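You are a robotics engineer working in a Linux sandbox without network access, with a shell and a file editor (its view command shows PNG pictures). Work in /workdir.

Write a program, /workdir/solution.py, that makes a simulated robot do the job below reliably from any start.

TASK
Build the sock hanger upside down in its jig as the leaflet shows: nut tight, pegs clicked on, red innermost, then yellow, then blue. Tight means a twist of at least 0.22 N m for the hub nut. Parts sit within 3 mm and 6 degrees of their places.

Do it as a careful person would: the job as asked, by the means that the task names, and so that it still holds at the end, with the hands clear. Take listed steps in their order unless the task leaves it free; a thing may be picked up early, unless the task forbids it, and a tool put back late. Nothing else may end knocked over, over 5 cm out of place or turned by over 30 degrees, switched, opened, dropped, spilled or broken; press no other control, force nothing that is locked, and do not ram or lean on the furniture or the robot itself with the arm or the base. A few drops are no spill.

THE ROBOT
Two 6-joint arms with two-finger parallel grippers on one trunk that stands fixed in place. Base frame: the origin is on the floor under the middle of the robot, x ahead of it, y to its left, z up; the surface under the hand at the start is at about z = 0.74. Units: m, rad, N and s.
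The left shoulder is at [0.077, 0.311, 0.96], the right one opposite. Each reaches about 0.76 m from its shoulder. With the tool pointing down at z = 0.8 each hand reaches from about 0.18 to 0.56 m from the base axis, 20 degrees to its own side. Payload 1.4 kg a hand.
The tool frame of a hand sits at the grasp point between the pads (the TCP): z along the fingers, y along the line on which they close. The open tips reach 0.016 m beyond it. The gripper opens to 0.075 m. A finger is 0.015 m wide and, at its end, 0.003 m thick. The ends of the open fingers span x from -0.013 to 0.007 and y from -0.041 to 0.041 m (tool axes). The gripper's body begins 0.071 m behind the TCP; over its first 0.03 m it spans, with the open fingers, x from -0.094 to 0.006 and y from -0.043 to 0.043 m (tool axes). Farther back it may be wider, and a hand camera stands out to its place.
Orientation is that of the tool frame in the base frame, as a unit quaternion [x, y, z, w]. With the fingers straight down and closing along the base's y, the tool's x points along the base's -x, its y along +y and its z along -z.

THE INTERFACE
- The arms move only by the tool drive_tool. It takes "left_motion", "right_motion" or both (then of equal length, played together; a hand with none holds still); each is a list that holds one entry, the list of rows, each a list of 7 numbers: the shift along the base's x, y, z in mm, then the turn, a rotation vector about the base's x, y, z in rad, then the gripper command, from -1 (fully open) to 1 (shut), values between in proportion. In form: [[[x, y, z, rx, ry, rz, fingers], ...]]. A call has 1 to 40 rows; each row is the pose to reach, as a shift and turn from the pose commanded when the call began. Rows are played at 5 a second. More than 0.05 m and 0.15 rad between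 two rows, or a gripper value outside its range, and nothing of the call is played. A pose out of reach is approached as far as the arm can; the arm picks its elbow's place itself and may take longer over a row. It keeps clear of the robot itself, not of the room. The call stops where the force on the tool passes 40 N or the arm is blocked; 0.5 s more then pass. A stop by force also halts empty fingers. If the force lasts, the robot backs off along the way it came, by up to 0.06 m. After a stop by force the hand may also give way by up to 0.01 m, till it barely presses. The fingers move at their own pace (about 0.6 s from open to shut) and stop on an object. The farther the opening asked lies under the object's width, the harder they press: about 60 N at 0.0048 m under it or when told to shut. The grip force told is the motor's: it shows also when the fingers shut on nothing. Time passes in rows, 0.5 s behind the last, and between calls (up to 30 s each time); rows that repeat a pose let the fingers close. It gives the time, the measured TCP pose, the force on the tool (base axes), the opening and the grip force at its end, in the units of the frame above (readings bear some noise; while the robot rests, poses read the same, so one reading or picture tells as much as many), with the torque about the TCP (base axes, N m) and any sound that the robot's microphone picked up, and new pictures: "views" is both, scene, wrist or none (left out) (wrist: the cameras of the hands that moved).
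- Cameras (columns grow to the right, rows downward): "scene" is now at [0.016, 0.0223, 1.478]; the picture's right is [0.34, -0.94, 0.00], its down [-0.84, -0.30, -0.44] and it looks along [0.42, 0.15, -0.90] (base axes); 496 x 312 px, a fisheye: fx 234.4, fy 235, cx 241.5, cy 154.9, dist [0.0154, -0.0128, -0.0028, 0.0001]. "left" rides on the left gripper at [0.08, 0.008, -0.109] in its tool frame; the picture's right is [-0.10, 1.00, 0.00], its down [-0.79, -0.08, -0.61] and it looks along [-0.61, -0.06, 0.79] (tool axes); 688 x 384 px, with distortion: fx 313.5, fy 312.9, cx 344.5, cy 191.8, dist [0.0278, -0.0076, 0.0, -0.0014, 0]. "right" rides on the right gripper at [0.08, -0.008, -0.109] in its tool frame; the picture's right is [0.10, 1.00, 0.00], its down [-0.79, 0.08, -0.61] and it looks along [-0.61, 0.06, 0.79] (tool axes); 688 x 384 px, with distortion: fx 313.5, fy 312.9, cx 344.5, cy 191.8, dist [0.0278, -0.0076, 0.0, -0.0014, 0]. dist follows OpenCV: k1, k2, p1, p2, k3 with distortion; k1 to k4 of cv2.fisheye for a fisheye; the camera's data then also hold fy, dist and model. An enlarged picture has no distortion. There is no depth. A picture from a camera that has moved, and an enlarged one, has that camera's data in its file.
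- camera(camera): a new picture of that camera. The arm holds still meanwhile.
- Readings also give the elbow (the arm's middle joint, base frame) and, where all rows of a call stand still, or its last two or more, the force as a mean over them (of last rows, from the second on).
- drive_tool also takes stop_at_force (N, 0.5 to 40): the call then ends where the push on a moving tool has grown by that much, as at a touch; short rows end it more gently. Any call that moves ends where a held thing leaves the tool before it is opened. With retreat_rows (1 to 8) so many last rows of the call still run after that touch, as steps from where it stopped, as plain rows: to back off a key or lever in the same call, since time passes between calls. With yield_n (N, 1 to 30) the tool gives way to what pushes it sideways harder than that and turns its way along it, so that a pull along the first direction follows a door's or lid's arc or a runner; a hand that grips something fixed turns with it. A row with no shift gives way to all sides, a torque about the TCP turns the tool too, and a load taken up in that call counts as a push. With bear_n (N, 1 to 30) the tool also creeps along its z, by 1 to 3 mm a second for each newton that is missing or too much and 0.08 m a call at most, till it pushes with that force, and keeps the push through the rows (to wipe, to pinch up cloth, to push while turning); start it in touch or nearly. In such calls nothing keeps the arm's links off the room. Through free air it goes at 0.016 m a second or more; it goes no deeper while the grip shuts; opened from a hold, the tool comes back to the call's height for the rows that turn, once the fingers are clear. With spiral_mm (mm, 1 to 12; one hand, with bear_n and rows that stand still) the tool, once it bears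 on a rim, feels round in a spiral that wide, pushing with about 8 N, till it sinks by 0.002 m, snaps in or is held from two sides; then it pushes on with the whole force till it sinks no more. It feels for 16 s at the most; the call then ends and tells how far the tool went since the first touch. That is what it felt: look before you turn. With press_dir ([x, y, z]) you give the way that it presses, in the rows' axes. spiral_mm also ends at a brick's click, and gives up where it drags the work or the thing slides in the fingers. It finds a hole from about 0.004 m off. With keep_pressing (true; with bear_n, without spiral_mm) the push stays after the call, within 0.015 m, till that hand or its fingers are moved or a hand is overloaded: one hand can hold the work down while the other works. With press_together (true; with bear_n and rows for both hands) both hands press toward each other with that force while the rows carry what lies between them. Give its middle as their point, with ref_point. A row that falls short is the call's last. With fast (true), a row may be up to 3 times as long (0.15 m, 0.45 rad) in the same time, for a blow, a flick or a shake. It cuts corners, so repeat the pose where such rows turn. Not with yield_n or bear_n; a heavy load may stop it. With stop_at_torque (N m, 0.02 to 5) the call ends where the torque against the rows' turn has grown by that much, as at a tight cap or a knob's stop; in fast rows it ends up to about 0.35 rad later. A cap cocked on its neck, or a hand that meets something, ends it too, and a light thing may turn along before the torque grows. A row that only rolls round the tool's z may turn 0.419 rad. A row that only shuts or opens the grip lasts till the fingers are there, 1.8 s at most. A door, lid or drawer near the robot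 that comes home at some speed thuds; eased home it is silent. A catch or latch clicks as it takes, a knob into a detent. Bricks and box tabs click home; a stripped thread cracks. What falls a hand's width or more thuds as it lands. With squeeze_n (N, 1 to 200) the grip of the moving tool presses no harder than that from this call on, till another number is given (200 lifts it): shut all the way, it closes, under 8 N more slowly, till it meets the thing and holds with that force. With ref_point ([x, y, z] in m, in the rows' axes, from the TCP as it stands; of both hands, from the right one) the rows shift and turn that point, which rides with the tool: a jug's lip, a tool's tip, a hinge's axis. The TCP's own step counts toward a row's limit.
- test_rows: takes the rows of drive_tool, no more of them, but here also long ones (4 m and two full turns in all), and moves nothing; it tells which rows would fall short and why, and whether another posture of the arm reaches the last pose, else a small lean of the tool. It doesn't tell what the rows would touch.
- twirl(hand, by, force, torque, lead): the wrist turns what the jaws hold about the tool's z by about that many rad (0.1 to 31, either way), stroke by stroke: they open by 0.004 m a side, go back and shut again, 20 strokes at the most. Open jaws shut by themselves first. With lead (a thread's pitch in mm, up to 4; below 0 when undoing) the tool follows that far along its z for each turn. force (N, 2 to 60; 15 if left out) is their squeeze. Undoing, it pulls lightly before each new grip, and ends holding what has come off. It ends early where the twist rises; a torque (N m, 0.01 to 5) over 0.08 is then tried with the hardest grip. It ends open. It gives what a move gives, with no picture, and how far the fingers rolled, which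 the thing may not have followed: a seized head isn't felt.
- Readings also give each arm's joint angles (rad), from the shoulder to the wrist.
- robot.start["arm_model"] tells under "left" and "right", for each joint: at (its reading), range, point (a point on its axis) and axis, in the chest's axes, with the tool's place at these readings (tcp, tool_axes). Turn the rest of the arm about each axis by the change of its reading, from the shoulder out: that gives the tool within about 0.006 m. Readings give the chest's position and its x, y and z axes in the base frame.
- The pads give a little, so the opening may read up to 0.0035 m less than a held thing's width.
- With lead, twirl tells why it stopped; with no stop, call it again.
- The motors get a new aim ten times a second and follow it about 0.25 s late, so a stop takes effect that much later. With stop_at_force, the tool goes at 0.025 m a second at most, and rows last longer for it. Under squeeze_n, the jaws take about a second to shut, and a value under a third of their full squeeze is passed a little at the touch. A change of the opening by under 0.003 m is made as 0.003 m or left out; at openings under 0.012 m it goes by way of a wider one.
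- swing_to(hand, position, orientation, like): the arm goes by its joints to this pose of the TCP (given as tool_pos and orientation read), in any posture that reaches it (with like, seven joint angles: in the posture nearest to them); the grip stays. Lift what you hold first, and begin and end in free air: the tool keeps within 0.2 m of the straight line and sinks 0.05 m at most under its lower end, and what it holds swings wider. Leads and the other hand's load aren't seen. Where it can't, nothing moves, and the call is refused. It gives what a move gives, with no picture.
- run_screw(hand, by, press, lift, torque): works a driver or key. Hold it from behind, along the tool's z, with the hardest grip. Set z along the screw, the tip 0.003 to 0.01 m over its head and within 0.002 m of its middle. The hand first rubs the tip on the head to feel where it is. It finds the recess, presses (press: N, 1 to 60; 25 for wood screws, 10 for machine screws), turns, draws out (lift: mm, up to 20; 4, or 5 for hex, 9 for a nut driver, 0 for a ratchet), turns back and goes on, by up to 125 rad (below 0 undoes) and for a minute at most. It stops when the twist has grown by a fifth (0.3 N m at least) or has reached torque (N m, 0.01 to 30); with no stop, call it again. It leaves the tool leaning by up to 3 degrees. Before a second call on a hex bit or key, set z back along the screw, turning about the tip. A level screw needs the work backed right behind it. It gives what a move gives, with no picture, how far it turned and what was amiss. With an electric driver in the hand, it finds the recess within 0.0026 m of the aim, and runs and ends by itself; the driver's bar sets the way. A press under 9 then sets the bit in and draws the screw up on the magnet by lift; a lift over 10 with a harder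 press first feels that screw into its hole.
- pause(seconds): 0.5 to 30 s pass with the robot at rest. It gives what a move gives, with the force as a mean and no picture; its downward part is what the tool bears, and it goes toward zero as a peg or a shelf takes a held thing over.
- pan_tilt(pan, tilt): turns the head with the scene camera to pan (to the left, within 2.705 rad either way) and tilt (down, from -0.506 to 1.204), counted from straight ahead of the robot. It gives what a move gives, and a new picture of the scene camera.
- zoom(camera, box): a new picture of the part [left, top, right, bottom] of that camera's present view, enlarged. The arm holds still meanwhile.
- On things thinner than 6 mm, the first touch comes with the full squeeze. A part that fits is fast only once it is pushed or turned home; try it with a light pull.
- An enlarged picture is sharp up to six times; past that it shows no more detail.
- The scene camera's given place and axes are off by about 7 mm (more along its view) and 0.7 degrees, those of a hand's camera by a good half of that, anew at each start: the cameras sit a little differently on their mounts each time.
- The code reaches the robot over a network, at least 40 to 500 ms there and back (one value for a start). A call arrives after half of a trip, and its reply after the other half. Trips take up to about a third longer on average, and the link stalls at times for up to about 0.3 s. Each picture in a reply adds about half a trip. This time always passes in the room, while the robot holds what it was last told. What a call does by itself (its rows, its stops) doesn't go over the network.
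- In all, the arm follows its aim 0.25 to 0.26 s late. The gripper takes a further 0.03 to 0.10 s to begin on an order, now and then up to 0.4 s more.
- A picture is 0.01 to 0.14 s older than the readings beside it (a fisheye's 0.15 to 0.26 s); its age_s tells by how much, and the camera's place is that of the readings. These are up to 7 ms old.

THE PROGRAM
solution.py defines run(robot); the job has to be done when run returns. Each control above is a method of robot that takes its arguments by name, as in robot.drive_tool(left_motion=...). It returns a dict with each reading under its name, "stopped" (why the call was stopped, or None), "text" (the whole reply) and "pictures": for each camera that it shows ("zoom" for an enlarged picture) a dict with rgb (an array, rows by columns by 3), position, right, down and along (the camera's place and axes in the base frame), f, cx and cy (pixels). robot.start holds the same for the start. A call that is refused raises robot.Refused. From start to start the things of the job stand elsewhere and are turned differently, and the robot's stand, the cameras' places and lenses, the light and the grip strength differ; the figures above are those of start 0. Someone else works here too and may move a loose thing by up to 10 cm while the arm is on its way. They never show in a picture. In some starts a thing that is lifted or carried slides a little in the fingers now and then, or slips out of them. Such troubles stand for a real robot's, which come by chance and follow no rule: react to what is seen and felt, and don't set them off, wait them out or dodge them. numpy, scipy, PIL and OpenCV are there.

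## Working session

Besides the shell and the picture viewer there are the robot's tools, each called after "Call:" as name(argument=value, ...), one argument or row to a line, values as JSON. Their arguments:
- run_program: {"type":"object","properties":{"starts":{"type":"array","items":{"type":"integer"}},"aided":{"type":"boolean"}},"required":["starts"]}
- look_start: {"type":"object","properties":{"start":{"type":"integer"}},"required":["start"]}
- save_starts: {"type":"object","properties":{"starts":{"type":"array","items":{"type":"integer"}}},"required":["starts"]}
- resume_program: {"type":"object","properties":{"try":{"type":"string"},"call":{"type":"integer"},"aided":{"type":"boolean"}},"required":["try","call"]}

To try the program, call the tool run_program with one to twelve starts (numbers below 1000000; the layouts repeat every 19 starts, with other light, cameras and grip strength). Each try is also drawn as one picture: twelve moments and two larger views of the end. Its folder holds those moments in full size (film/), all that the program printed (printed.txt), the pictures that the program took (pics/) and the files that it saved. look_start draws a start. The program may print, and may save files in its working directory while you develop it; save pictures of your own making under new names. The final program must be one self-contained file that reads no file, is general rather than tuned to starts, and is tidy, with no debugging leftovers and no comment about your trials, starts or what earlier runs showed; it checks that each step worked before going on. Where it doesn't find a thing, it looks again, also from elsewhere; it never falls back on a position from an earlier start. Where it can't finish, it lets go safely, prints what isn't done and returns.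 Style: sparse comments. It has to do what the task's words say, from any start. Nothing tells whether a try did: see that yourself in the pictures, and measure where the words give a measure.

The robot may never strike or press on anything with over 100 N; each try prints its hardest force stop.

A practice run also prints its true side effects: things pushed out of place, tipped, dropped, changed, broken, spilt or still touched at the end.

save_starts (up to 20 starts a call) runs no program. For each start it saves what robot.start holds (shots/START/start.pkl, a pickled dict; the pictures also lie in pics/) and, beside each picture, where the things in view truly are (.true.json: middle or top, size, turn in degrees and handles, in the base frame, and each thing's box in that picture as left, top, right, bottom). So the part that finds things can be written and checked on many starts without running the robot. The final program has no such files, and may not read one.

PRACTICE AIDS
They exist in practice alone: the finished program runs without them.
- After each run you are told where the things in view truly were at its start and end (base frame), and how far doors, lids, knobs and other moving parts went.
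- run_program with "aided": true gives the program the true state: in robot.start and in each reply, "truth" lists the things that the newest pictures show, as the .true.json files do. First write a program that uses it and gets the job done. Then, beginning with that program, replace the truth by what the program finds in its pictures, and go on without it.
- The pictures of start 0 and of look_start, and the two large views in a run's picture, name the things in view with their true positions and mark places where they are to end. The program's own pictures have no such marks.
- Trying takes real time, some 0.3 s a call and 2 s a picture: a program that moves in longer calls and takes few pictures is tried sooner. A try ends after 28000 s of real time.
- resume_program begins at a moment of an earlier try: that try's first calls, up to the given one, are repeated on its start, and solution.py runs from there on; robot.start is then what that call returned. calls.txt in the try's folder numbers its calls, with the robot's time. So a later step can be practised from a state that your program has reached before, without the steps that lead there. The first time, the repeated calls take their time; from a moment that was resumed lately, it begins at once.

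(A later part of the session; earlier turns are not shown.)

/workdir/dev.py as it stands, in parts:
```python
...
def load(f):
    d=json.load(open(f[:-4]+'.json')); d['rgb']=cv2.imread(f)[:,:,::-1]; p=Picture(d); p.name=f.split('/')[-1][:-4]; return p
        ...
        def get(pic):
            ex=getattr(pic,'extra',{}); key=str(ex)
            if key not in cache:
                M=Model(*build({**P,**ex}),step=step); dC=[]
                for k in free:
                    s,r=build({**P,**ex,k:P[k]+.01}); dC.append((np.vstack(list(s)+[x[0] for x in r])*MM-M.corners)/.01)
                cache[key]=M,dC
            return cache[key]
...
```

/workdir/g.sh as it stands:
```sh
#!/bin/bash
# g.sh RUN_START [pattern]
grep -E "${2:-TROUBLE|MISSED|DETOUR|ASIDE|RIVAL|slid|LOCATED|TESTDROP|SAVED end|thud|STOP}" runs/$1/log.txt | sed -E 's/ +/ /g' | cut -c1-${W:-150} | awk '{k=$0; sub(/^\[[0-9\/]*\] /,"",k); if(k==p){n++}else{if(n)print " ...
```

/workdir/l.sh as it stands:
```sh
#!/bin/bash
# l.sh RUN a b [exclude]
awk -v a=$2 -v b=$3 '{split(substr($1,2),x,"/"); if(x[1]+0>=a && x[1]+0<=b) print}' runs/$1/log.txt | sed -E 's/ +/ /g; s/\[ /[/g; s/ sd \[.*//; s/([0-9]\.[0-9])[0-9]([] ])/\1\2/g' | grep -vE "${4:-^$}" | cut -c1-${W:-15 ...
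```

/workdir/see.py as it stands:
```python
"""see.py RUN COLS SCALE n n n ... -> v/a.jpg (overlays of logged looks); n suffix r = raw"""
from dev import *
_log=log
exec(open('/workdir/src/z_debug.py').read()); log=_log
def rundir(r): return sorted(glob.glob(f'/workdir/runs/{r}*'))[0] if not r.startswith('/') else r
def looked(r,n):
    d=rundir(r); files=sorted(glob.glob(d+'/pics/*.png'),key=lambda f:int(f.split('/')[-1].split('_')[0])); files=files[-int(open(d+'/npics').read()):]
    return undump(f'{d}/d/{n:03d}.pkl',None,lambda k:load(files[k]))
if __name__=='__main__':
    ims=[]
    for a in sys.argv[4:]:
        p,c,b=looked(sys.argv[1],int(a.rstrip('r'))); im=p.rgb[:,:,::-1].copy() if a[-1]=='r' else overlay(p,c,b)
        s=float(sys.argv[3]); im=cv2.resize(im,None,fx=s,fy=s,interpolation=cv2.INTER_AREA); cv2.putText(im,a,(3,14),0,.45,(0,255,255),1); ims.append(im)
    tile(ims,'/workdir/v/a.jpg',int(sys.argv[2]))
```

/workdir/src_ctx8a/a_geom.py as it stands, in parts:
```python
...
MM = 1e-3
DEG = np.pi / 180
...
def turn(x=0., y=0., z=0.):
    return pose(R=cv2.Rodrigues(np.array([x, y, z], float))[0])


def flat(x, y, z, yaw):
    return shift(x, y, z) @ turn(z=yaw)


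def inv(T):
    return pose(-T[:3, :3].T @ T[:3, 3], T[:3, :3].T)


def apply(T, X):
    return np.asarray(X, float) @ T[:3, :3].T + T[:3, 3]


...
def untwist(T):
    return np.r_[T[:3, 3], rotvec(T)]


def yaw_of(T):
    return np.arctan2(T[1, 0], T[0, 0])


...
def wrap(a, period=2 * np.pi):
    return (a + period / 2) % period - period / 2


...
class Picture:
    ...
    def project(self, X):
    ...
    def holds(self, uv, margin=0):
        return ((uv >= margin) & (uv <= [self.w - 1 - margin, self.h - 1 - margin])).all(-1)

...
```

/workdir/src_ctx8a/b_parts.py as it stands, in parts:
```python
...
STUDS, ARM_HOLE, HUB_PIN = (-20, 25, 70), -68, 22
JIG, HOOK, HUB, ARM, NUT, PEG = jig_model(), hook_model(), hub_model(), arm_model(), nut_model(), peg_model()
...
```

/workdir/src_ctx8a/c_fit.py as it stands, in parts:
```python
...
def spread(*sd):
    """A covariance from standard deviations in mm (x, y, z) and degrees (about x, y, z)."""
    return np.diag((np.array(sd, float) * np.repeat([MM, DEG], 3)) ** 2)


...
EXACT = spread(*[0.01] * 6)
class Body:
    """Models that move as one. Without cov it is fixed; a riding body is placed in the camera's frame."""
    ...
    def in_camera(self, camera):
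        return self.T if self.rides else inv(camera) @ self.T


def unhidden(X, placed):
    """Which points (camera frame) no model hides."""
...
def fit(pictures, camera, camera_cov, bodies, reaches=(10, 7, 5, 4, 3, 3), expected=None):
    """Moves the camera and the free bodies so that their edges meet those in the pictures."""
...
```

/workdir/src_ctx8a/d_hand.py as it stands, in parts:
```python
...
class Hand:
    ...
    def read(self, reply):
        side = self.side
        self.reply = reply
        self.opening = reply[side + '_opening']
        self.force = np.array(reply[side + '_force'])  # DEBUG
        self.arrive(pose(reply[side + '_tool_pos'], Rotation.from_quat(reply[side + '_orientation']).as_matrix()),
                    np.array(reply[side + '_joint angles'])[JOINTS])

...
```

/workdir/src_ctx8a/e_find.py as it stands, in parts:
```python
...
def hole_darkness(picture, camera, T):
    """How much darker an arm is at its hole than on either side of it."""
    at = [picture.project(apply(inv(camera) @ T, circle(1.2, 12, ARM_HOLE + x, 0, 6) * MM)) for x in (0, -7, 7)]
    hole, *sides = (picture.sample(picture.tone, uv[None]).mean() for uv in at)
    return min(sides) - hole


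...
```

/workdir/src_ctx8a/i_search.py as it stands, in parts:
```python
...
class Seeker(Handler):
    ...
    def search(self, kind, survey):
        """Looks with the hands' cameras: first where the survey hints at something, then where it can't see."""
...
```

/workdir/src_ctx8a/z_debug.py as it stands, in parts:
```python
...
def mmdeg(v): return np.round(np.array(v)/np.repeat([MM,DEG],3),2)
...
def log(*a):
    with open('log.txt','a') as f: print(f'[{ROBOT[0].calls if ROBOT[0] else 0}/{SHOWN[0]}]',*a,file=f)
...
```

```bash
cd /workdir && W=200 ./l.sh 031_start43 466 500 "held|CREPT|aim" | cut -c1-170 | head -22; echo;  W=200 ./l.sh 031_start44 586 612 "held|CREPT|aim" | cut -c1-170 | head -14; grep -h "force on the tool" runs/031_start53/log.txt runs/030_start1/log.txt -B2 -A2 | grep -v TEXT| cut -c1-150; sed -n 60,112p src/d_hand.py | grep -n "def read" -A22
```

```text
[467/109] look [-0.5 1.3 -0.4 -0.1 -0.0 -0.0] 0.76/124 0.76/603 0.81/143 0 [0.3 -0.5 0.0 -0.0 0.0 0.1]
[470/110] look [-0.0 -0.1 -0.1 0.1 0.0 -0.0] 0.69/491 0.75/1170 0.80/357 0 [0.3 -0.1 0.0 -0.3 0. 0.0]
[473/112] sunk [1.1 0.3 9.4 0.2 0.2 0.0] [-2. 2.4 1.4]
[474/112] pressed 7 [1.4 1.1 4.8 -0.0 -0.0 0.1] [6.8 -4.9 9.4]
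[475/112] TEXT drive_tool ['heard: snap', 'stops so far: 1, the hardest at 40 N', 'stopped in row 7 (left hand): the force on the tool passed its limit at 40 N (the readi
[475/112] STOP stopped in row 7 (left hand): the force on the tool passed its limit at 40 N (the readings are from after the stop); the commanded pose is now the measured
[476/112] TEXT swing_to ['stops so far: 1, the hardest at 40 N']
[476/112] pressed 14 [0.3 0.3 0.2 -0.1 0.1 0.1] [0.8 0.5 2.3]
[477/112] TEXT drive_tool ['stops so far: 1, the hardest at 40 N']
[477/112] pressed 21 [0.8 5.7 -6.1 1.2 -0.2 0.1] [-4.7 3.9 21.3]
[477/112] MISSED
[478/112] TEXT drive_tool ['stops so far: 1, the hardest at 40 N']
[479/112] TEXT drive_tool ['stops so far: 1, the hardest at 40 N']
[481/112] look [-0.9 -0.6 0.2 0.0 -0.1 -0.2] 0.35/464 0.29/1212 0.80/353 5 [-0.0 -3.6 0.1 0.5 -0.0 -0.0]
[482/114] TEXT drive_tool ['stops so far: 1, the hardest at 40 N']
[483/114] TEXT drive_tool ['stops so far: 1, the hardest at 40 N']
[484/114] TEXT drive_tool ['stops so far: 1, the hardest at 40 N']
[485/114] TEXT drive_tool ['stops so far: 1, the hardest at 40 N']
[486/114] TEXT drive_tool ['stops so far: 1, the hardest at 40 N']
[487/114] TEXT drive_tool ['stops so far: 1, the hardest at 40 N']
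[489/114] look [-0.0 0.0 0.0 0. -0.0 0.0] 0.34/456 0.34/1223 0.81/403 2 [-0.0 0.3 -0.0 0.0 0.0 0.4]
[490/116] TEXT drive_tool ['stops so far: 1, the hardest at 40 N']

[586/138] look [0.7 0.8 -0.5 -0.1 -0.0 0.1 ] 0.87/159 0.76/750 0.80/135 0 [0.3 -0.4 -0.0 0.1 -0.0 0.3]
[589/139] look [0.3 0.2 0.0 0.0 0.0 -0.0] 0.82/486 0.73/1399 0.80/361 0 [0.2 0.0 -0.0 0.5 -0.0 0.1]
[591/141] sunk [0.8 -0.1 7.1 1.0 0.2 -0.6] [-8.9 -4.8 -0.6]
[592/141] pressed 7 [0.3 0.3 3.8 -0.2 0.1 0.3] [6.6 5.4 9. ]
[593/141] TEXT drive_tool ['heard: snap', 'stops so far: 1, the hardest at 40 N', 'stopped in row 6 (right hand): the force on the tool passed its limit at 40 N (the read
[593/141] STOP stopped in row 6 (right hand): the force on the tool passed its limit at 40 N (the readings are from after the stop); the commanded pose is now the measure
[594/141] TEXT swing_to ['stops so far: 1, the hardest at 40 N']
[594/141] pressed 14 [0.5 -0.2 0.0 -0.1 0.1 0.3] [0.4 0.7 1.1]
[595/141] TEXT drive_tool ['stops so far: 1, the hardest at 40 N']
[595/141] pressed 21 [0.5 1.4 -4.3 0.5 0.1 0.2] [-4.5 -2.6 21. ]
[596/141] TEXT drive_tool ['stops so far: 1, the hardest at 40 N']
[596/141] pressed 27 [1.3 3.5 -5.5 0.7 -0.1 0.3] [2.5 1.9 22.8]
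[597/141] TEXT drive_tool ['stops so far: 1, the hardest at 40 N']
[597/141] pressed 33 [1.4 5.5 -11.0 1.7 -0.2 0.2] [-2.9 -2.2 27.3]
[682/152]   sunk [-0.41  0.4   6.47  0.54  1.06 -1.38] [-7.8 -2.1  0.8]
[683/152]   pressed 7 [-0.49 -0.51  4.99 -0.19 -0.04  0.32] [7.6 2.3 6.8]
[684/152] STOP stopped in row 7 (right hand): the force on the tool passed its limit at 40 N (the readings are from after the stop); the commanded pos
[685/152]   pressed 14 [-0.22 -0.1  -0.53 -0.05  0.18  0.02] [-0.2 -0.3  2. ]
--
[549/116]   look [-0.39 -0.14 -0.81  0.13 -0.1  -0.09] 0.74/731 0.72/561 0 [ 0.09  0.24 -0.23  0.03 -0.05  0.01]
[549/117]   at grasp [ 1.81 -1.27 -0.7   0.31  0.31  0.33] 0
[550/117] STOP stopped in row 1 (right hand): the force on the tool passed its limit at 40 N (the readings are from after the stop); the commanded pos
[551/117]   gripped 15.2 [ 0.01  0.    4.07 -0.   -0.08 -0.  ]
39:    def read(self, reply):
40-        side = self.side
41-        self.reply = reply
42-        self.opening = reply[side + '_opening']
43-        self.force = np.array(reply[side + '_force'])  # DEBUG
44-        self.arrive(pose(reply[side + '_tool_pos'], Rotation.from_quat(reply[side + '_orientation']).as_matrix()),
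45-                    np.array(reply[side + '_joint angles'])[JOINTS])
46-
47-    def arrive(self, reading, q):
48-        """Takes over a reading of the tool, with the coarser one of the joints."""
49-        T, J = self.chain.jacobian(q)
50-        miss = np.r_[reading[:3, 3] - T[:3, 3], rotvec(reading @ inv(T))]
51-        weight = np.repeat([30., 0.7], 3)
52-        self.reading, self.before = reading, self.q
53-        self.q = q + np.linalg.solve((J.T * weight) @ J + np.eye(6), (J.T * weight) @ miss)
```

```bash
cd /workdir && ./l.sh 031_start44 598 603 "held|CREPT|aim|TEXT" | cut -c1-100; ./l.sh 031_start53 685 705 "held|CREPT|aim|TEXT" | cut -c1-100; echo;  ./g.sh 031_start50 "MOUNT red|PLACED nut"; ./l.sh 031_start50 456 560 "CREPT|aim|TEXT|MISSED|sunk" | cut -c1-120 | awk 'NR<22 || /pressed/' | head -50
```

```text
[601/141] look [0.3 0.2 -0.0 -0.0 -0.0 0.0] 0.17/480 0.43/1421 0.79/361 2 [-0.0 0.0 -0.0 0.0 -0.0 0.
[685/152] pressed 14 [-0.2 -0.1 -0.5 -0.0 0.1 0.0] [-0.2 -0.3 2. ]
[686/152] pressed 21 [-1.8 -0.6 -3.9 -0.2 0.3 -0.0] [3.3 0.6 21.9]
[687/152] pressed 27 [-1.6 -0.6 -4.0 -0.1 0.3 -0.0] [-3. -0.1 21.4]
[688/152] pressed 33 [-3.9 0.3 -8.8 0.2 1.0 -0.1] [-2.9 -0.8 26.2]
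[688/152] MISSED
[693/152] look [0.3 -0.2 -1.0 -0.1 -0.0 -0.1] 0.84/414 0.71/1751 0.82/302 0 [0.1 0.0 -0.0 0.1 0.0 -0
[697/154] look [0.4 -0.7 -0.4 -0.0 -0.0 -0.1] 0.82/430 0.71/1588 0.80/322 0 [0.0 0.0 -0.0 0.1 -0. -0
[701/156] sunk [-0.4 0.2 7.2 0.6 0.8 0.6] [-4.5 -0.3 1.5]
[702/156] pressed 7 [-0.3 -0.0 5.1 -0.0 -0.2 -0.3 ] [7. 1.4 7.6]
[703/156] pressed 14 [-0.7 -0.6 -2.5 0.1 0.1 0.3] [3.2 1.1 20.3]

[333/81] PLACED nut [ 0.26 -0.41 0.57 0.17 0.02 1.38] 0.77 438 
[333/81] MOUNT red peg right from [ 390.78 -346.92] to [436.19 -64.56] costs 0.4 0.2 at [-0. 2.07 62.73] tilt 15
[355/86] MOUNT red peg right from [ 340.66 -311.67] to [336.86 -68.87] costs 0.3 0.3 at [-0. 0. 63.] tilt 0
[377/91] MOUNT red peg left from [378.76 164.33] to [431.75 34.06] costs 0.5 0.3 at [-0. 2.07 62.73] tilt 15
[434/104] MOUNT red peg left from [396.39 250.96] to [333.26 30.32] costs 0.4 0.4 at [-0. 0. 63.] tilt 0
[455/109] MOUNT red peg left from [528.65 276.7 ] to [432.35 35.66] costs 0.5 0.2 at [-0. 3.06 62.39] tilt 23
[457/109] look [0.2 0.2 0.1 -0. 0.0 0.0] 0.78/110 0.77/272 0 [-0.0 0.4 -0.0 -0.0 0.0 -0.1]
[458/110] down [0.1 0.4 -1.2 -0.2 0.0 0.0]
[459/110] look [0.1 0.3 -0.1 0.0 0.0 0.0] 0.84/140 0.78/164 0 [0.1 -0.0 -0.0 -0.0 0. -0.3]
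[459/111] at grasp [0.0 0.5 -1.6 -0.4 0.1 -0.3 ] 0
[460/111] gripped 13.7 [-0.0 -0. 1.7 0. -0.1 0. ]
[463/111] look [-0.3 0.9 -0.9 -0.0 -0.1 0.1] 0.78/160 0.57/734 0.80/134 2 [0.0 -0.1 0.0 -0.0 -0. 0.0]
[463/112] held [-1.0 -0.0 -0.0 0.1 0.8 -0.0]
[466/112] look [0.6 0.0 -0.7 0.0 0.0 -0.0] 0.66/496 0.52/1252 0.79/346 2 [0.0 -0.1 -0.0 -0.3 -0.0 -0.0]
[466/114] held [-0.0 0.0 0.5 -0.5 0.2 -0.0]
[470/114] pressed 7 [-0.0 0.7 7.1 -0.3 0.2 0.1 ] [5.4 -2.4 8.7]
[471/114] pressed 14 [-0.4 1.6 5.5 -0.0 0.1 0.0] [-0.4 0.7 21.5]
[475/114] look [0.8 0.5 -0.9 -0.0 0.1 -0.0] 0.64/490 0.56/1267 0.80/338 2 [0.1 0.3 -0.0 -0.1 0. 0.1]
[475/116] held [0.0 0.3 0.3 -0.1 0.0 0.0]
[478/116] look [-0.0 0.0 -0.3 0. -0.0 -0.0] 0.69/484 0.55/1277 0.81/356 2 [0.0 -0.0 -0.0 0.0 -0.0 -0.0]
[478/118] held [0.0 0.2 0.2 0.0 0.0 -0. ]
[487/118] pressed 7 [-0.3 0.9 7.5 -0.1 0.1 0.4] [6.8 -3.4 9.7]
[488/118] pressed 14 [-0.7 2.9 5.1 0.2 0.0 -0.0] [1.5 -0.2 23.4]
[489/118] pressed 21 [-1.1 5.7 -0.7 1.0 0.2 -0.0] [1.3 -0.7 27.4]
[493/118] look [0.3 0.6 -0.8 -0.0 -0.0 0.0] 0.70/491 0.56/1259 0.80/357 2 [0.2 0.0 -0.0 -0.1 -0. 0.0]
[493/120] held [0.1 0.3 0.1 0.2 -0.1 0.1 ]
[499/120] pressed 7 [0.5 -0.4 9.3 -0.5 -0.2 -0.0] [6.7 -3.5 9.7]
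[507/122] pressed 7 [1.0 0.6 9.4 -0.5 -0.4 0.1] [3.9 -2.5 9.5]
[518/126] pressed 7 [-0.2 1.3 8.3 -0.1 -0.1 -0.1] [6.2 -3.2 10.2]
[527/128] pressed 7 [-0.5 1.0 8.3 -0.1 -0.0 -0.2] [6.1 -3.6 10.1]
[534/130] pressed 7 [-0.2 -1.3 10.1 -0.6 -0.2 -0. ] [6. -3.9 11.3]
[545/132] pressed 7 [0.9 -1.5 9.8 -0.7 -0.3 -0.1] [6.1 -3.5 11. ]
[552/134] pressed 7 [1.9 1.0 9.8 -0.1 -0.3 0.0] [5.3 -3. 13.8]
```

```bash
cd /workdir && ./l.sh 031_start50 386 440 "CREPT|aim|TEXT|sunk|confirm" | cut -c1-120 | head -40; ./l.sh 031_start50 556 600 "CREPT|aim|TEXT|sunk|look|held" | cut -c1-100 | head -10; python3 see.py 031_start50 2 0.72 95 96 113 114
```

```text
[388/93] look [-0.1 0.7 -1.2 -0.0 0.0 0.0] 0.70/154 0.59/786 0.84/126 2 [0.4 0.4 -0.0 -0.1 0.0 0.1]
[388/94] held [-0.2 -0.2 0.3 -0.0 0.1 0. ]
[391/94] look [-0.2 -0.0 -0.3 0.1 0.0 0.0] 0.73/480 0.57/1400 0.82/332 2 [0.7 -0.1 -0.0 -0.8 0.0 0.0]
[391/96] held [0.1 -0.0 0.8 -0.8 -0.1 -0.1]
[396/96] pressed 7 [-0.3 -0.0 8.1 -0.1 -0.2 -0.2] [6.8 -4. 13.5]
[396/96] MISSED
[400/96] look [-0.1 0.3 -0.7 0.0 0.0 -0. ] 0.78/477 0.56/1440 0.83/307 2 [0.2 -0.1 -0.0 -0.3 -0.0 -0.0]
[400/98] held [-0.1 -2.8 0.5 -3.7 0.1 0.1]
[403/98] look [-0.0 0.2 -0.8 0.0 0.0 0.0] 0.73/456 0.57/1452 0.83/316 2 [0.0 -0.0 0. -0.1 -0.0 0. ]
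[403/100] held [0. -1.2 0.3 -1.8 0.0 0.0]
[415/100] pressed 7 [-0.0 0.1 9.1 -0.1 0.1 0.4] [-9.9 6.9 7. ]
[415/100] MISSED
[420/100] slid? 1 0.8 0.46
[420/100] look [0.2 -0.0 -0.7 0.1 0.1 -0.0] 0.64/493 0.56/1466 0.84/293 2 [0.1 0.0 0.0 -0.1 -0.0 -0. ]
[420/102] held [0.1 -6.1 0.9 -8.0 -0.1 -0.0]
[420/102] TROUBLE Trouble the red peg has slid too far in the fingers
[420/102] SAVED 420 call 420 sim 955.7 real 2191 cpu 83
[420/102] ASIDE red peg 0.8038069138450176 [[0. 0. 1. ]
[423/102] look [0. 0. 0. 0. 0. 0.] 0.00/0 0.75/385 0
[423/104] held [0.0 -0.4 -0.6 -0.2 -0.3 0.1]
[425/104] pressed 1 [0.1 0.6 -0. -0.0 0.0 -0.2 ] [3. -0.2 5.5]
[434/104] MOUNT red peg left from [396.3 250.9] to [333.2 30.3] costs 0.4 0.4 at [-0. 0. 63.] tilt 0
[437/104] look [-0.0 0. 0.0 0.0 -0.0 -0.0] 0.83/351 0.00/0 0 [-0.3 -0.1 0.0 0.0 0.0 -0.0]
[438/105] down [-0.2 0.7 1.6 -0.1 -0.1 -0.1]
[565/136] pressed 7 [-0.3 2.3 6.6 -0.0 0.1 0.2] [5.5 -2.2 8.3]
[565/136] MISSED
```

View /workdir/v/a.jpg

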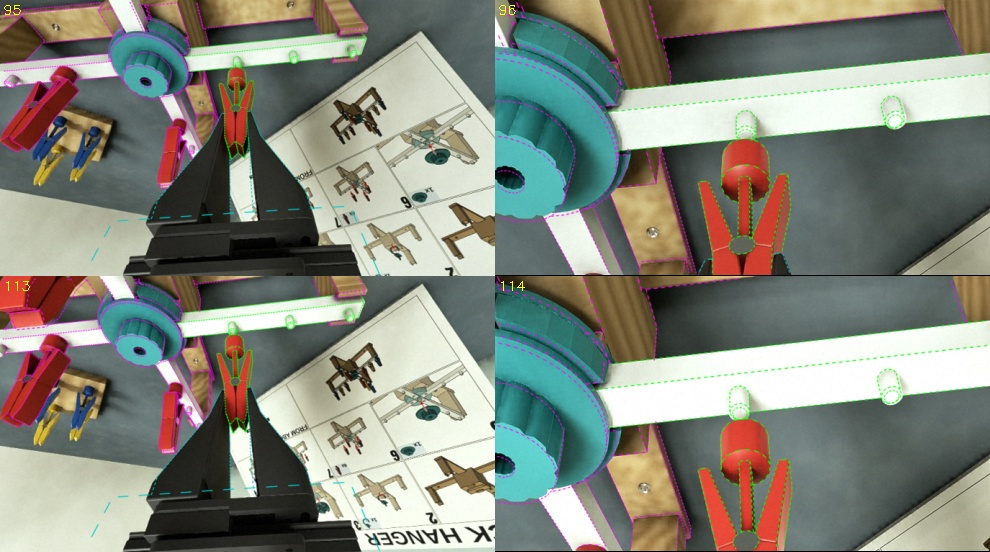

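```bash
cd /workdir && cat > hang.py <<'E'
"""hang.py RUN... : fit the hanger as one free body at each peg's first close look"""
from see import *
import re
for run in sys.argv[1:]:
    L=open(rundir(run)+'/log.txt').read().split('MOUNT'); print(run)
    for part in L:
        if ' peg' not in part[:14]: continue
        m=re.search(r'\[(\d+)/(\d+)\]   sunk',part)
        if not m: continue
        n=int(m[2]); (p,c,b),(z,_,_)=looked(run,n-1),looked(run,n)
        arm,st=b[0],b[1]; F=flat(*[T for m_,T in st.parts if m_ is NUT][0][:3,3],0)
        parts=[(m_,inv(F)@T) for m_,T in st.parts if m_ in (NUT,HUB)]
        h=Body(parts,F,spread(2,2,2,1,1,1)); rest=Body([(m_,T) for m_,T in st.parts if m_ in (ARM,PEG)],np.eye(4),weight=0); jig=Body([x for x in st.parts if x[0] is JIG],np.eye(4))
        a=Body(ARM,arm.T,spread(1,1,2,1,1,.5))
        cam,_=fit([p,z],c,spread(2,2,2,.5,.5,.5),[h,jig,a,rest]+b[2:],(10,7,5,4,3,3))
        print(m[1],part[1:18].split('fr')[0],'miss',part.count('MISSED'),'st %.2f'%st.match,'hub',mmdeg(untwist(inv(F)@h.T)).round(1),'arm',mmdeg(untwist(inv(arm.T)@a.T)).round(1),'%.2f %.2f %.2f'%(h.match,jig.match,a.match))
        if 'yellow' in part[:14] and not os.environ.get('ALL'): break
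E
python3 hang.py 031_start50 030_start22 031_start46 031_start48 031_start43 | sed -E 's/ +/ /g'
```

```text
031_start50
350 red peg right miss 0 st 0.52 hub [ 0.6 1.4 -0. -0.4 -0.3 -1.2] arm [ 0.4 1.5 -1.8 0.9 -0.2 -0.2] 0.74 0.83 0.88
372 red peg right miss 0 st 0.49 hub [-0.3 1.9 0.8 -0.3 -0.2 -0.2] arm [-0.5 -1. -2.2 0.4 -0.2 0.2] 0.67 0.72 0.88
395 red peg left miss 2 st 0.57 hub [ 0.8 -2. -4. 0.1 -0.6 -0.6] arm [ 0.3 -0.6 -1.2 -0.7 -0.3 0.1] 0.38 0.80 0.71
450 red peg left miss 0 st 0.55 hub [-0.2 2.1 -0.1 -0.3 -0.3 1.3] arm [ 0.4 -0.5 -0.6 -0.5 -0.2 0.1] 0.63 0.75 0.84
469 red peg left miss 10 st 0.52 hub [ 0.2 1.3 -0.7 -0. -0.6 -1. ] arm [-0.2 -1. -1.6 -0.3 -0.2 0.2] 0.70 0.80 0.67
620 yellow peg left f miss 0 st 0.60 hub [ 0.6 0.9 -0.3 -0. -0.1 0. ] arm [-0.5 -1. -1.6 -0. 0. 0. ] 0.74 0.79 0.71
030_start22
402 red peg left miss 0 st 0.56 hub [ 0.2 -0.3 0. -0.1 0.2 1.2] arm [-0.2 -1.3 -1.3 -1. -0.2 0.2] 0.62 0.77 0.77
422 red peg left miss 0 st 0.58 hub [ 0.1 -0.1 -0.1 -0.4 0.1 0.1] arm [-0.5 0.6 -1.1 0.7 -0.2 -0.2] 0.61 0.75 0.81
454 red peg right miss 0 st 0.64 hub [ 0.3 -0. -0.3 -0.3 -0.1 0.3] arm [-0. 1.2 -1.6 0.4 -0.3 -0.2] 0.62 0.76 0.85
473 red peg right miss 0 st 0.64 hub [ 0.6 -0. -0.1 -0.2 -0. -0.4] arm [-0.7 -1.8 -2.2 -0.9 -0.3 0.4] 0.64 0.80 0.86
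495 yellow peg right miss 5 st 0.73 hub [ 0.5 -0.9 0.2 -0.2 0.2 0.1] arm [-0. 1.4 -1.5 0.4 -0.3 -0.3] 0.72 0.79 0.82
031_start46
479 red peg right miss 1 st 0.63 hub [-0.1 -0.8 0.7 -0.4 -0.3 -0.6] arm [ 0.4 0.8 -0.6 0.6 -0.5 -0.4] 0.71 0.75 0.80
511 red peg right miss 0 st 0.71 hub [ 0.6 0. -0.4 -0.3 -0.3 -0.5] arm [-0.3 -0.3 -0.2 -0.6 0.2 -0.2] 0.69 0.83 0.76
538 red peg left miss 0 st 0.72 hub [ 0.5 -0.4 -0.3 0. -0.4 -1. ] arm [ 0.2 -1.4 -1.2 -1. -0.3 0.2] 0.72 0.78 0.80
558 red peg left miss 0 st 0.65 hub [ 0.4 -0.2 0.2 -0.2 -0.8 -0.4] arm [ 0.2 0.5 -1.2 0.1 -0.2 -0.1] 0.62 0.69 0.86
581 yellow peg left f miss 0 st 0.79 hub [ 0.3 -0.3 -0.2 0. -0.3 -0.4] arm [ 0.4 -1.3 -1.4 -0.8 -0.2 0.1] 0.73 0.81 0.79
031_start48
370 red peg right miss 0 st 0.55 hub [ 1.2 1.3 0.1 0.1 -0.1 -0.6] arm [-1.4 0.1 -0.7 0.4 -0.3 -0.2] 0.64 0.74 0.85
389 red peg right miss 0 st 0.50 hub [ 1.5 1.7 -0.7 0.1 -0.1 -0.4] arm [ 0.3 1.1 -1.3 0.4 -0.3 -0.4] 0.68 0.81 0.86
411 red peg left miss 0 st 0.51 hub [ 1.8 0.8 0.4 0.6 -0.1 1.1] arm [ 1.2 -1.4 -1.6 -1. -0.3 0.1] 0.67 0.80 0.80
432 red peg left miss 0 st 0.50 hub [ 2. 0.7 0.5 0.4 -0.2 -1.4] arm [ 0.1 0.2 -1.6 0. -0.4 0. ] 0.64 0.70 0.88
452 yellow peg left f miss 0 st 0.52 hub [ 1.8 1. 0.3 0.3 -0.1 0. ] arm [ 0.6 -1.5 -1.7 -0.9 -0.2 0.2] 0.72 0.79 0.78
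031_start43
412 red peg right miss 0 st 0.66 hub [-0.2 0.6 -0. -0.2 0.2 -2.1] arm [ 0.4 1.5 -1.4 0.8 -0.2 -0.2] 0.75 0.78 0.83
432 red peg right miss 0 st 0.63 hub [ 0.3 0.8 -0.6 -0.3 -0.1 -0.7] arm [ 0.5 -1.5 -2.1 -0.7 -0.2 0.2] 0.70 0.78 0.85
452 red peg right miss 0 st 0.67 hub [ 0. 0.7 -0. 0. -0.2 -2. ] arm [-0.2 0.1 -0.8 0.6 -0.4 -0.1] 0.71 0.75 0.82
473 red peg left miss 12 st 0.75 hub [-0.2 0.8 0.1 0.3 -0. -1.4] arm [ 0.5 -1.5 -1.8 -1.1 -0.4 0.3] 0.77 0.78 0.78
990 red peg left miss 12 st 0.33 hub [ 1.1 0.2 1.4 -0.4 -0.2 0.5] arm [-0. -0. 1. -0.2 -0.6 -0.1] 0.69 0.52 0.18
1158 red peg left miss 1 st 0.31 hub [ 0.1 2.4 1.9 -0.4 -0.6 1.1] arm [-0.1 -0. -0.3 -0.4 -0.2 -0.1] 0.72 0.51 0.16
```

```bash
cd /workdir && ./g.sh 031_start44 "MOUNT (h|a)|PLACED (h|a)|TROUBLE" | head -12 | cut -c1-130; ./l.sh 031_start44 126 270 "CREPT|aim|TEXT|MISSED|sunk" | cut -c1-120 | awk 'NR<12 || /pressed/' | head -34; python3 see.py 031_start44 2 0.72 41 42
```

```text
[37/8] MOUNT hook left from [241.96 111.58] to [404.39 -37.78] costs 1.1 0.3 at [ 1.58 -5.88 28.93] tilt 38
[69/17] PLACED hook [ 0.99 0.5 2.09 0.14 -0.04 0.32] 0.74 183 
[69/17] MOUNT hub right from [ 307.2 -489.44] to [403.37 -37.55] costs 0.1 0.2 at [-1.06 1.06 21.4 ] tilt 8
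[75/19] TROUBLE Lost the hub is not where it was
[81/19] MOUNT hub right from [ 271.38 -415.09] to [403.37 -37.55] costs 0.2 0.3 at [-0. 0. 21.5] tilt 0
[116/28] PLACED hub [-0.77 -1.76 -0.18 0.06 0.35 -1.15] 0.73 923 
[116/28] MOUNT arm right from [ 283.32 -291.73] to [ 468.33 -101.07] costs 0.4 0.3 at [-10. 0. 21.] tilt 0
[118/29] TROUBLE Trouble an arm lies otherwise than it seemed
[118/29] MOUNT arm right from [ 282.71 -290.86] to [ 341.46 -100.5 ] costs 0.5 0.1 at [-33.03 0. 20.01] tilt 23
[236/59] TROUBLE Trouble the arm would not go on
[261/65] MOUNT arm left from [516.51 324.8 ] to [ 341.66 -100.2 ] costs 0.2 0.4 at [-36.3 0. 20.89] tilt 8
[286/73] PLACED arm [-0.14 -0.92 0.14 0.15 -0.15 0.24] 0.86 328 
[126/32] gripped 13.1 [-0.1 -0. -0.6 0. -0.0 0. ]
[129/32] look [0.5 -0.2 -0.6 0.2 0.0 -0.0] 0.77/79 0.81/465 0.68/142 0 [-0.0 0.1 -0.0 0.0 -0.0 -0.2]
[129/33] held [-0.6 -0.0 0.0 -0.1 1.1 -0.1]
[132/33] look [0.0 -0.2 0.1 0.1 0.1 -0.1] 0.82/178 0.84/680 0.66/300 0 [0.0 -0. -0.0 0.1 0.0 0.2]
[132/35] held [0.1 -0. 0.3 -0.3 0.1 -0.1]
[135/35] pressed 2 [-1.9 0.7 9.8 -0.0 0.6 -0.1] [3.2 2.1 7.5]
[139/35] look [-0.4 0.3 -0.4 0. -0.0 0.0] 0.80/400 0.84/690 0.62/289 2 [0.1 -0.3 -0.0 0.0 -0.0 0.3]
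[139/37] held [0.3 0.0 0.4 -0.1 -0.1 0.0]
[143/37] look [0.1 -0.4 -0.0 0.1 -0.0 0.0] 0.82/173 0.83/704 0.62/251 0 [-0.0 -0. -0.0 0.0 0.0 0.0]
[143/39] held [-0.3 -0.0 -0.2 -0.1 0.2 -0.0]
[145/39] pressed 2 [-1.6 -0.3 10.3 0.0 0.3 0.0] [1.3 1.1 12.4]
[151/41] pressed 2 [-4.9 1.1 10.0 0.2 1.2 -0.2] [3.3 1.7 8.1]
[160/43] pressed 2 [-4.8 0.1 10.5 0.0 0.8 0.1] [1.3 1.1 10.4]
[171/45] pressed 2 [-1.8 -0.8 9.9 -0.0 0.6 0.0] [2.8 1.5 9.3]
[178/47] pressed 2 [-1.8 0.0 10.1 -0.0 0.4 -0.0] [0.8 1. 11.2]
[185/49] pressed 2 [-1.9 1.0 10.0 0.2 0.4 0.0] [1.2 0. 12.4]
[194/51] pressed 2 [-5.2 1.5 10.0 0.2 1.5 -0.2] [2.2 1.8 8.5]
[205/53] pressed 2 [-5.3 -0.0 10.4 -0.1 1.3 -0.1] [2.7 2.6 7.9]
[215/55] pressed 2 [-5.0 -0.8 10.3 -0.2 1. 0.2] [1.7 1.7 11.5]
[222/57] pressed 2 [-1.6 0.1 9.8 0.1 0.5 0.0] [1.8 0.7 12.7]
[235/59] pressed 2 [-2. 1.0 10.3 0.2 0.3 -0.4 ] [3.6 0.3 8.4]
[243/61] pressed 1 [1.6 0.3 -0.1 -0.0 -0.2 -0.1] [-4.3 -4.7 0.2]
```

View /workdir/v/a.jpg

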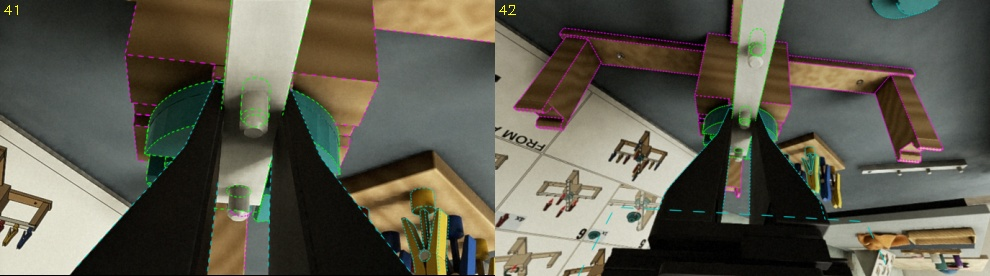

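```bash
cd /workdir && grep -h RIVAL runs/0{27,28,30,31}*/log.txt | cut -c1-140; grep -l RIVAL runs/0{27,28,30,31}*/log.txt; ./l.sh 031_start44 116 126 "TEXT" | cut -c1-130; grep "found arm" runs/031_start44/log.txt | head -4; python3 see.py 031_start44 2 0.72 29 30 31 32
```

```text
[157/48]   RIVAL [ -16.36   -0.04    0.16    0.07   -0.05 -179.98] 0.5571763689821699 0.5419186034160638
[194/59]   RIVAL [  0.33   0.07   0.51  -0.08   0.06 179.99] 0.713598053213233 0.6417851007834585
[118/29]   RIVAL [  -0.42   -0.01    0.25    0.01   -0.02 -180.  ] 0.8232761939659011 0.8492457699896746
[192/50]   RIVAL [   2.56    0.02    0.01   -0.02    0.07 -179.99] 0.5786504742671744 0.583401332145332
[218/56]   RIVAL [  -0.02   -0.04    0.19    0.01    0.05 -179.99] 0.8429950542516093 0.7760774862727636
runs/028_start19/log.txt
runs/031_start44/log.txt
runs/031_start46/log.txt
[116/26] look [-0.3 0.7 -0.4 -0.0 -0.2 -0.1] 0.73/923 0.70/612 0 [-0.7 -1.7 -0.1 0.0 0.3 -1.1]
[116/28] PLACED hub [-0.7 -1.7 -0.1 0.0 0.3 -1.1] 0.7 923 
[116/28] SAVED 116 call 116 sim 256.1 real 454 cpu 43
[116/28] MOUNT arm right from [283.3 -291.7] to [468.3 -101.0] costs 0.4 0.3 at [-10. 0. 21.] tilt 0
[118/28] look [0.0 0.5 0.0 -0.3 -0.0 -0.0] 0.85/125 0.80/144 0 [-0.3 1.1 0.0 -0.0 -0. -0.3]
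[118/29] RIVAL [-0.4 -0.0 0.2 0.0 -0.0 -180. ] 0.8232761939659011 0.8492457699896746
[118/29] TROUBLE Trouble an arm lies otherwise than it seemed
[118/29] SAVED 118 call 118 sim 266.0 real 468 cpu 47
[118/29] MOUNT arm right from [282.7 -290.8] to [341.4 -100.5 ] costs 0.5 0.1 at [-33.0 0. 20.0] tilt 23
[120/29] look [-0.2 0.2 0.1 -0.1 0.0 -0.0] 0.81/75 0.78/254 0 [-0.1 -0.2 0.0 0.0 -0.0 -0.0]
[122/30] look [-0.0 -0.5 -0.2 0.1 -0.0 0.1 ] 0.74/135 0.75/251 0 [-0.3 -0.2 0.0 0.0 -0.0 -0.0]
[123/31] down [1.6 0.0 0.6 -0. 0.3 0.1]
[125/31] look [0.5 -0.0 -0.2 -0.0 0.1 0.0] 0.65/129 0.75/202 0 [-0.5 -0.3 0.0 0.0 -0.0 -0.1]
[125/32] at grasp [0.2 1.5 0.6 -0.4 0.0 -0.0] 1
[126/32] gripped 13.1 [-0.1 -0. -0.6 0. -0.0 0. ]
[17/0]   found arm [ 283.32 -291.73] yaw 43 lean 0 score 1.28
[17/0]   found arm [307.35 327.51] yaw 157 lean 0 score 1.22
[17/0]   found arm [ 486.42 -440.77] yaw -33 lean 0 score 1.22
[17/0]   found arm [516.51 324.8 ] yaw -167 lean 0 score 1.12
```

View /workdir/v/a.jpg

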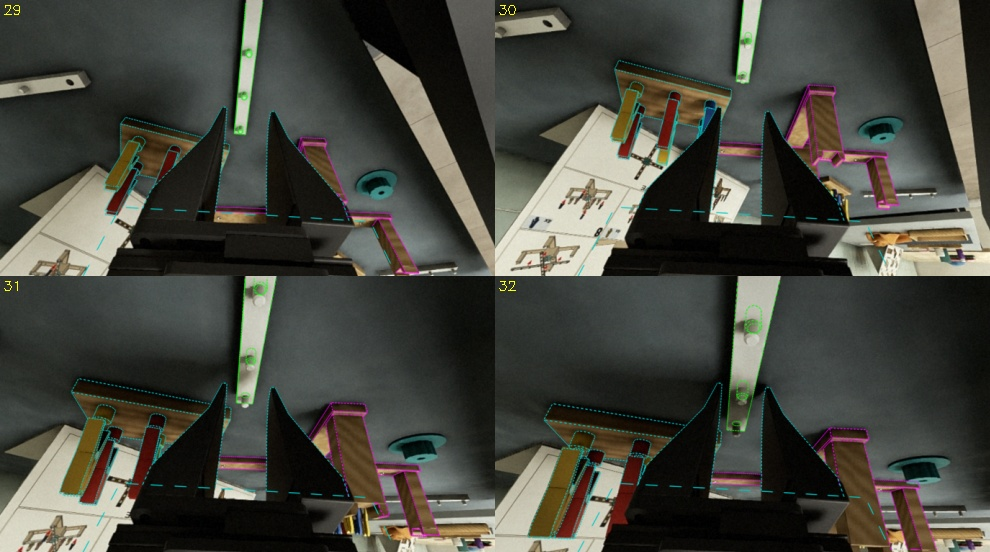

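```bash
cd /workdir && cat > ends.py <<'E'
from see import *
import re
out=[]
for d in sorted(glob.glob('runs/03[01]*')+glob.glob('runs/028*')):
    n=int(d.split('start')[1])%19; tr=[t for f in glob.glob(f'shots/{n}/pics/*.true.json') for t in (lambda j:j['things'] if isinstance(j,dict) else j)(json.load(open(f))) if 'arm' in t['name']]
    def true_yaw(xy):
        t=min(tr,key=lambda t:np.linalg.norm(t['centre'][:2]-xy)); return t['yaw']*DEG if np.linalg.norm(t['centre'][:2]-xy)<.025 else None
    txt=open(d+'/log.txt').read()
    for m in list(re.finditer(r'\[1\d/\d\]\s+found arm \[\s*(\S+)\s+(\S+?)\s*\] yaw (\S+)',txt)):
        y=true_yaw(np.array([float(m[1]),float(m[2])])*MM)
        if y is not None: out.append(abs(wrap(y-float(m[3])*DEG))<1); out[-1] or print('survey wrong',d,m[0])
    for m in re.finditer(r'\[\d+/(\d+)\] (?:MOUNT|DETOUR) arm',txt):
        try: p,c,b=looked(d[5:],int(m[1])+1)
        except Exception: continue
        if b[0].parts[0][0] is not ARM or b[0].match<.45: continue
        T=b[0].T@b[0].parts[0][1]; y=true_yaw(T[:2,3])
        if y is None: continue
        if abs(wrap(y-yaw_of(T)))>1.5: T=T@turn(z=np.pi)
        r=[]
        for X in (T,T@turn(z=np.pi)):
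            B=Body(ARM,X,spread(8,1,1,.3,.3,.3)); fit([p],c,EXACT,[B]+b[2:],(12,7,4))
            h=apply(inv(c)@B.T,np.array([[ARM_HOLE,0,12.5]])*MM); vis=p.holds(p.project(h),15)[0]
            free=unhidden(h,[(m_,x.in_camera(c)@t) for x in b[1:] for m_,t in x.parts])[0]
            r+=[B.match,hole_darkness(p,c,B.T) if vis and free else np.nan]
        rows=globals().setdefault('rows',[]); rows.append(r)
rows=np.array(rows); print('survey',sum(out),len(out),'looks',len(rows))
print('true dark',np.sort(rows[:,1][~np.isnan(rows[:,1])]).round(2)); print('false dark',np.sort(rows[:,3][~np.isnan(rows[:,3])]).round(2)[-25:]); print('match diff',np.sort(rows[:,0]-rows[:,2]).round(2)[:30])
E
python3 ends.py; grep -n "tone" src/a_geom.py
```

```text
survey 141 141 looks 135
true dark [-0.78  0.26  0.79  0.93  0.96  0.97  0.97  0.97  0.98  0.99  1.    1.    1.01  1.01  1.02  1.03  1.04  1.06  1.06  1.07  1.07  1.08  1.09  1.09  1.09  1.1   1.11  1.11  1.12  1.12  1.13  1.14  1.14
  1.14  1.15  1.16  1.17  1.18  1.19  1.2   1.21  1.21  1.21  1.21  1.23  1.24  1.24  1.24  1.25  1.26  1.27  1.28  1.28  1.28  1.32  1.33  1.33  1.35  1.37  1.39  1.41  1.42  1.42  1.43  1.43  1.45
  1.46  1.47  1.5   1.52  1.53  1.55  1.55  1.55  1.58  1.58  1.64  1.65  1.66  1.66  1.68  1.68  1.7   1.71  1.73  1.73  1.74  1.75  1.75  1.76  1.76  1.76  1.78  1.79  1.79  1.81  1.82  1.83  1.83
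  1.85  1.86  1.87  1.89  1.92  1.93  1.94  1.95  1.97  1.97  2.    2.01  2.05  2.07  2.09  2.1   2.11  2.2 ]
false dark [0.1  0.1  0.11 0.11 0.11 0.12 0.12 0.13 0.13 0.14 0.17 0.18 0.18 0.19 0.19 0.21 0.21 0.3  0.3  0.31 0.31 0.42 0.46 0.51 2.33]
match diff [-0.09 -0.02  0.    0.01  0.01  0.01  0.01  0.02  0.03  0.03  0.03  0.03  0.03  0.03  0.03  0.03  0.03  0.03  0.04  0.04  0.04  0.04  0.04  0.04  0.04  0.04  0.05  0.05  0.05  0.05]
196:        self.tone = np.log(self.soft + 25)
255:            gx, gy = (cv2.Sobel(self.tone, cv2.CV_32F, *d) / 8 for d in ((1, 0), (0, 1)))
```

```bash
cd /workdir && grep "nut z" runs/031_start40/log.txt | awk '{printf "%s ", $4} END{print ""}' | cut -c1-1100; ./g.sh 031_start40 "TROUBLE|thud|LOCATED|STOP" | grep -v "torque grew" | grep -v "^   x" | cut -c1-170 | tail -12; for s in 41 43 44 45 46 47 48 49 50 53 56; do grep "nut z" runs/031_start$s/log.txt | tail -1 | awk '{printf "%s ", $4}'; grep -c " twist" runs/031_start$s/log.txt | tr '\n' ';'; done; python3 see.py 031_start40 2 0.72 85 89
```

```text
7.32 6.1 4.09 2.57 1.69 1.47 1.85 1.96 1.54 1.62 1.67 1.82 1.99 1.52 1.35 1.97 1.64 1.67 1.68 1.67 1.71 1.61 1.58 1.7 1.59 1.5 1.72 1.74 1.91 1.6 1.78 1.87 1.96 2.1 2.08 1.98 1.83 2.05 2.05 1.97 2.02 1.93 2.03 2.18 2.25 2.28 2.44 2.31 2.3 2.34 2.24 2.17 2.34 2.55 2.63 2.48 2.35 2.24 2.22 2.3 2.56 2.48 2.65 2.37 2.42 2.57 2.38 2.38 2.67 2.85 2.85 2.85 2.87 2.94 2.86 2.94 2.74 2.87 2.79 2.77 2.73 2.58 2.88 2.99 3.03 2.93 3.06 2.99 3.07 3.15 3.04 2.99 2.94 3.12 2.97 3.08 3.07 3.16 3.08 3.13 3.11 3.1 3.08 2.95 3.15 3.14 3.31 3.32 3.36 3.15 3.3 3.33 3.2 3.17 3.19 3.39 3.33 3.19 3.21 3.3 3.38 3.53 3.64 3.78 3.71 3.59 3.89 3.81 3.63 3.42 3.25 3.22 2.95 3.07 3.11 3.04 3.03 3.08 3.0 3.12 3.08 3.1 3.21 2.95 2.92 3.05 2.89 3.08 3.12 3.15 2.91 2.96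 3.06 3.16 3.09 2.9 2.91 2.94 3.13 3.17 3.17 3.11 3.12 3.15 3.18 3.28 3.31 3.5 4.37 3.97 2.21 1.62 0.78 1.15 
[428/103] TROUBLE Trouble the nut does not get tight
[623/149] TROUBLE Trouble the nut does not get tight
[822/195] TROUBLE Trouble the nut does not get tight
[1013/241] TROUBLE Trouble the nut does not get tight
[1206/287] TROUBLE Trouble the nut does not get tight
[1410/334] TROUBLE Trouble the nut does not get tight
[1625/384] TROUBLE Trouble the nut does not get tight
[1821/430] TROUBLE Trouble the nut does not get tight
[1968/457] STOP stopped in row 19 (right hand): the arm was blocked; the commanded pose is now the measured one []
-0.06 9;0.17 15;0.89 9;-0.03 4;0.33 16;0.03 14;1.17 10;-0.22 12;0.73 8;-0.55 8;0.25 7;
```

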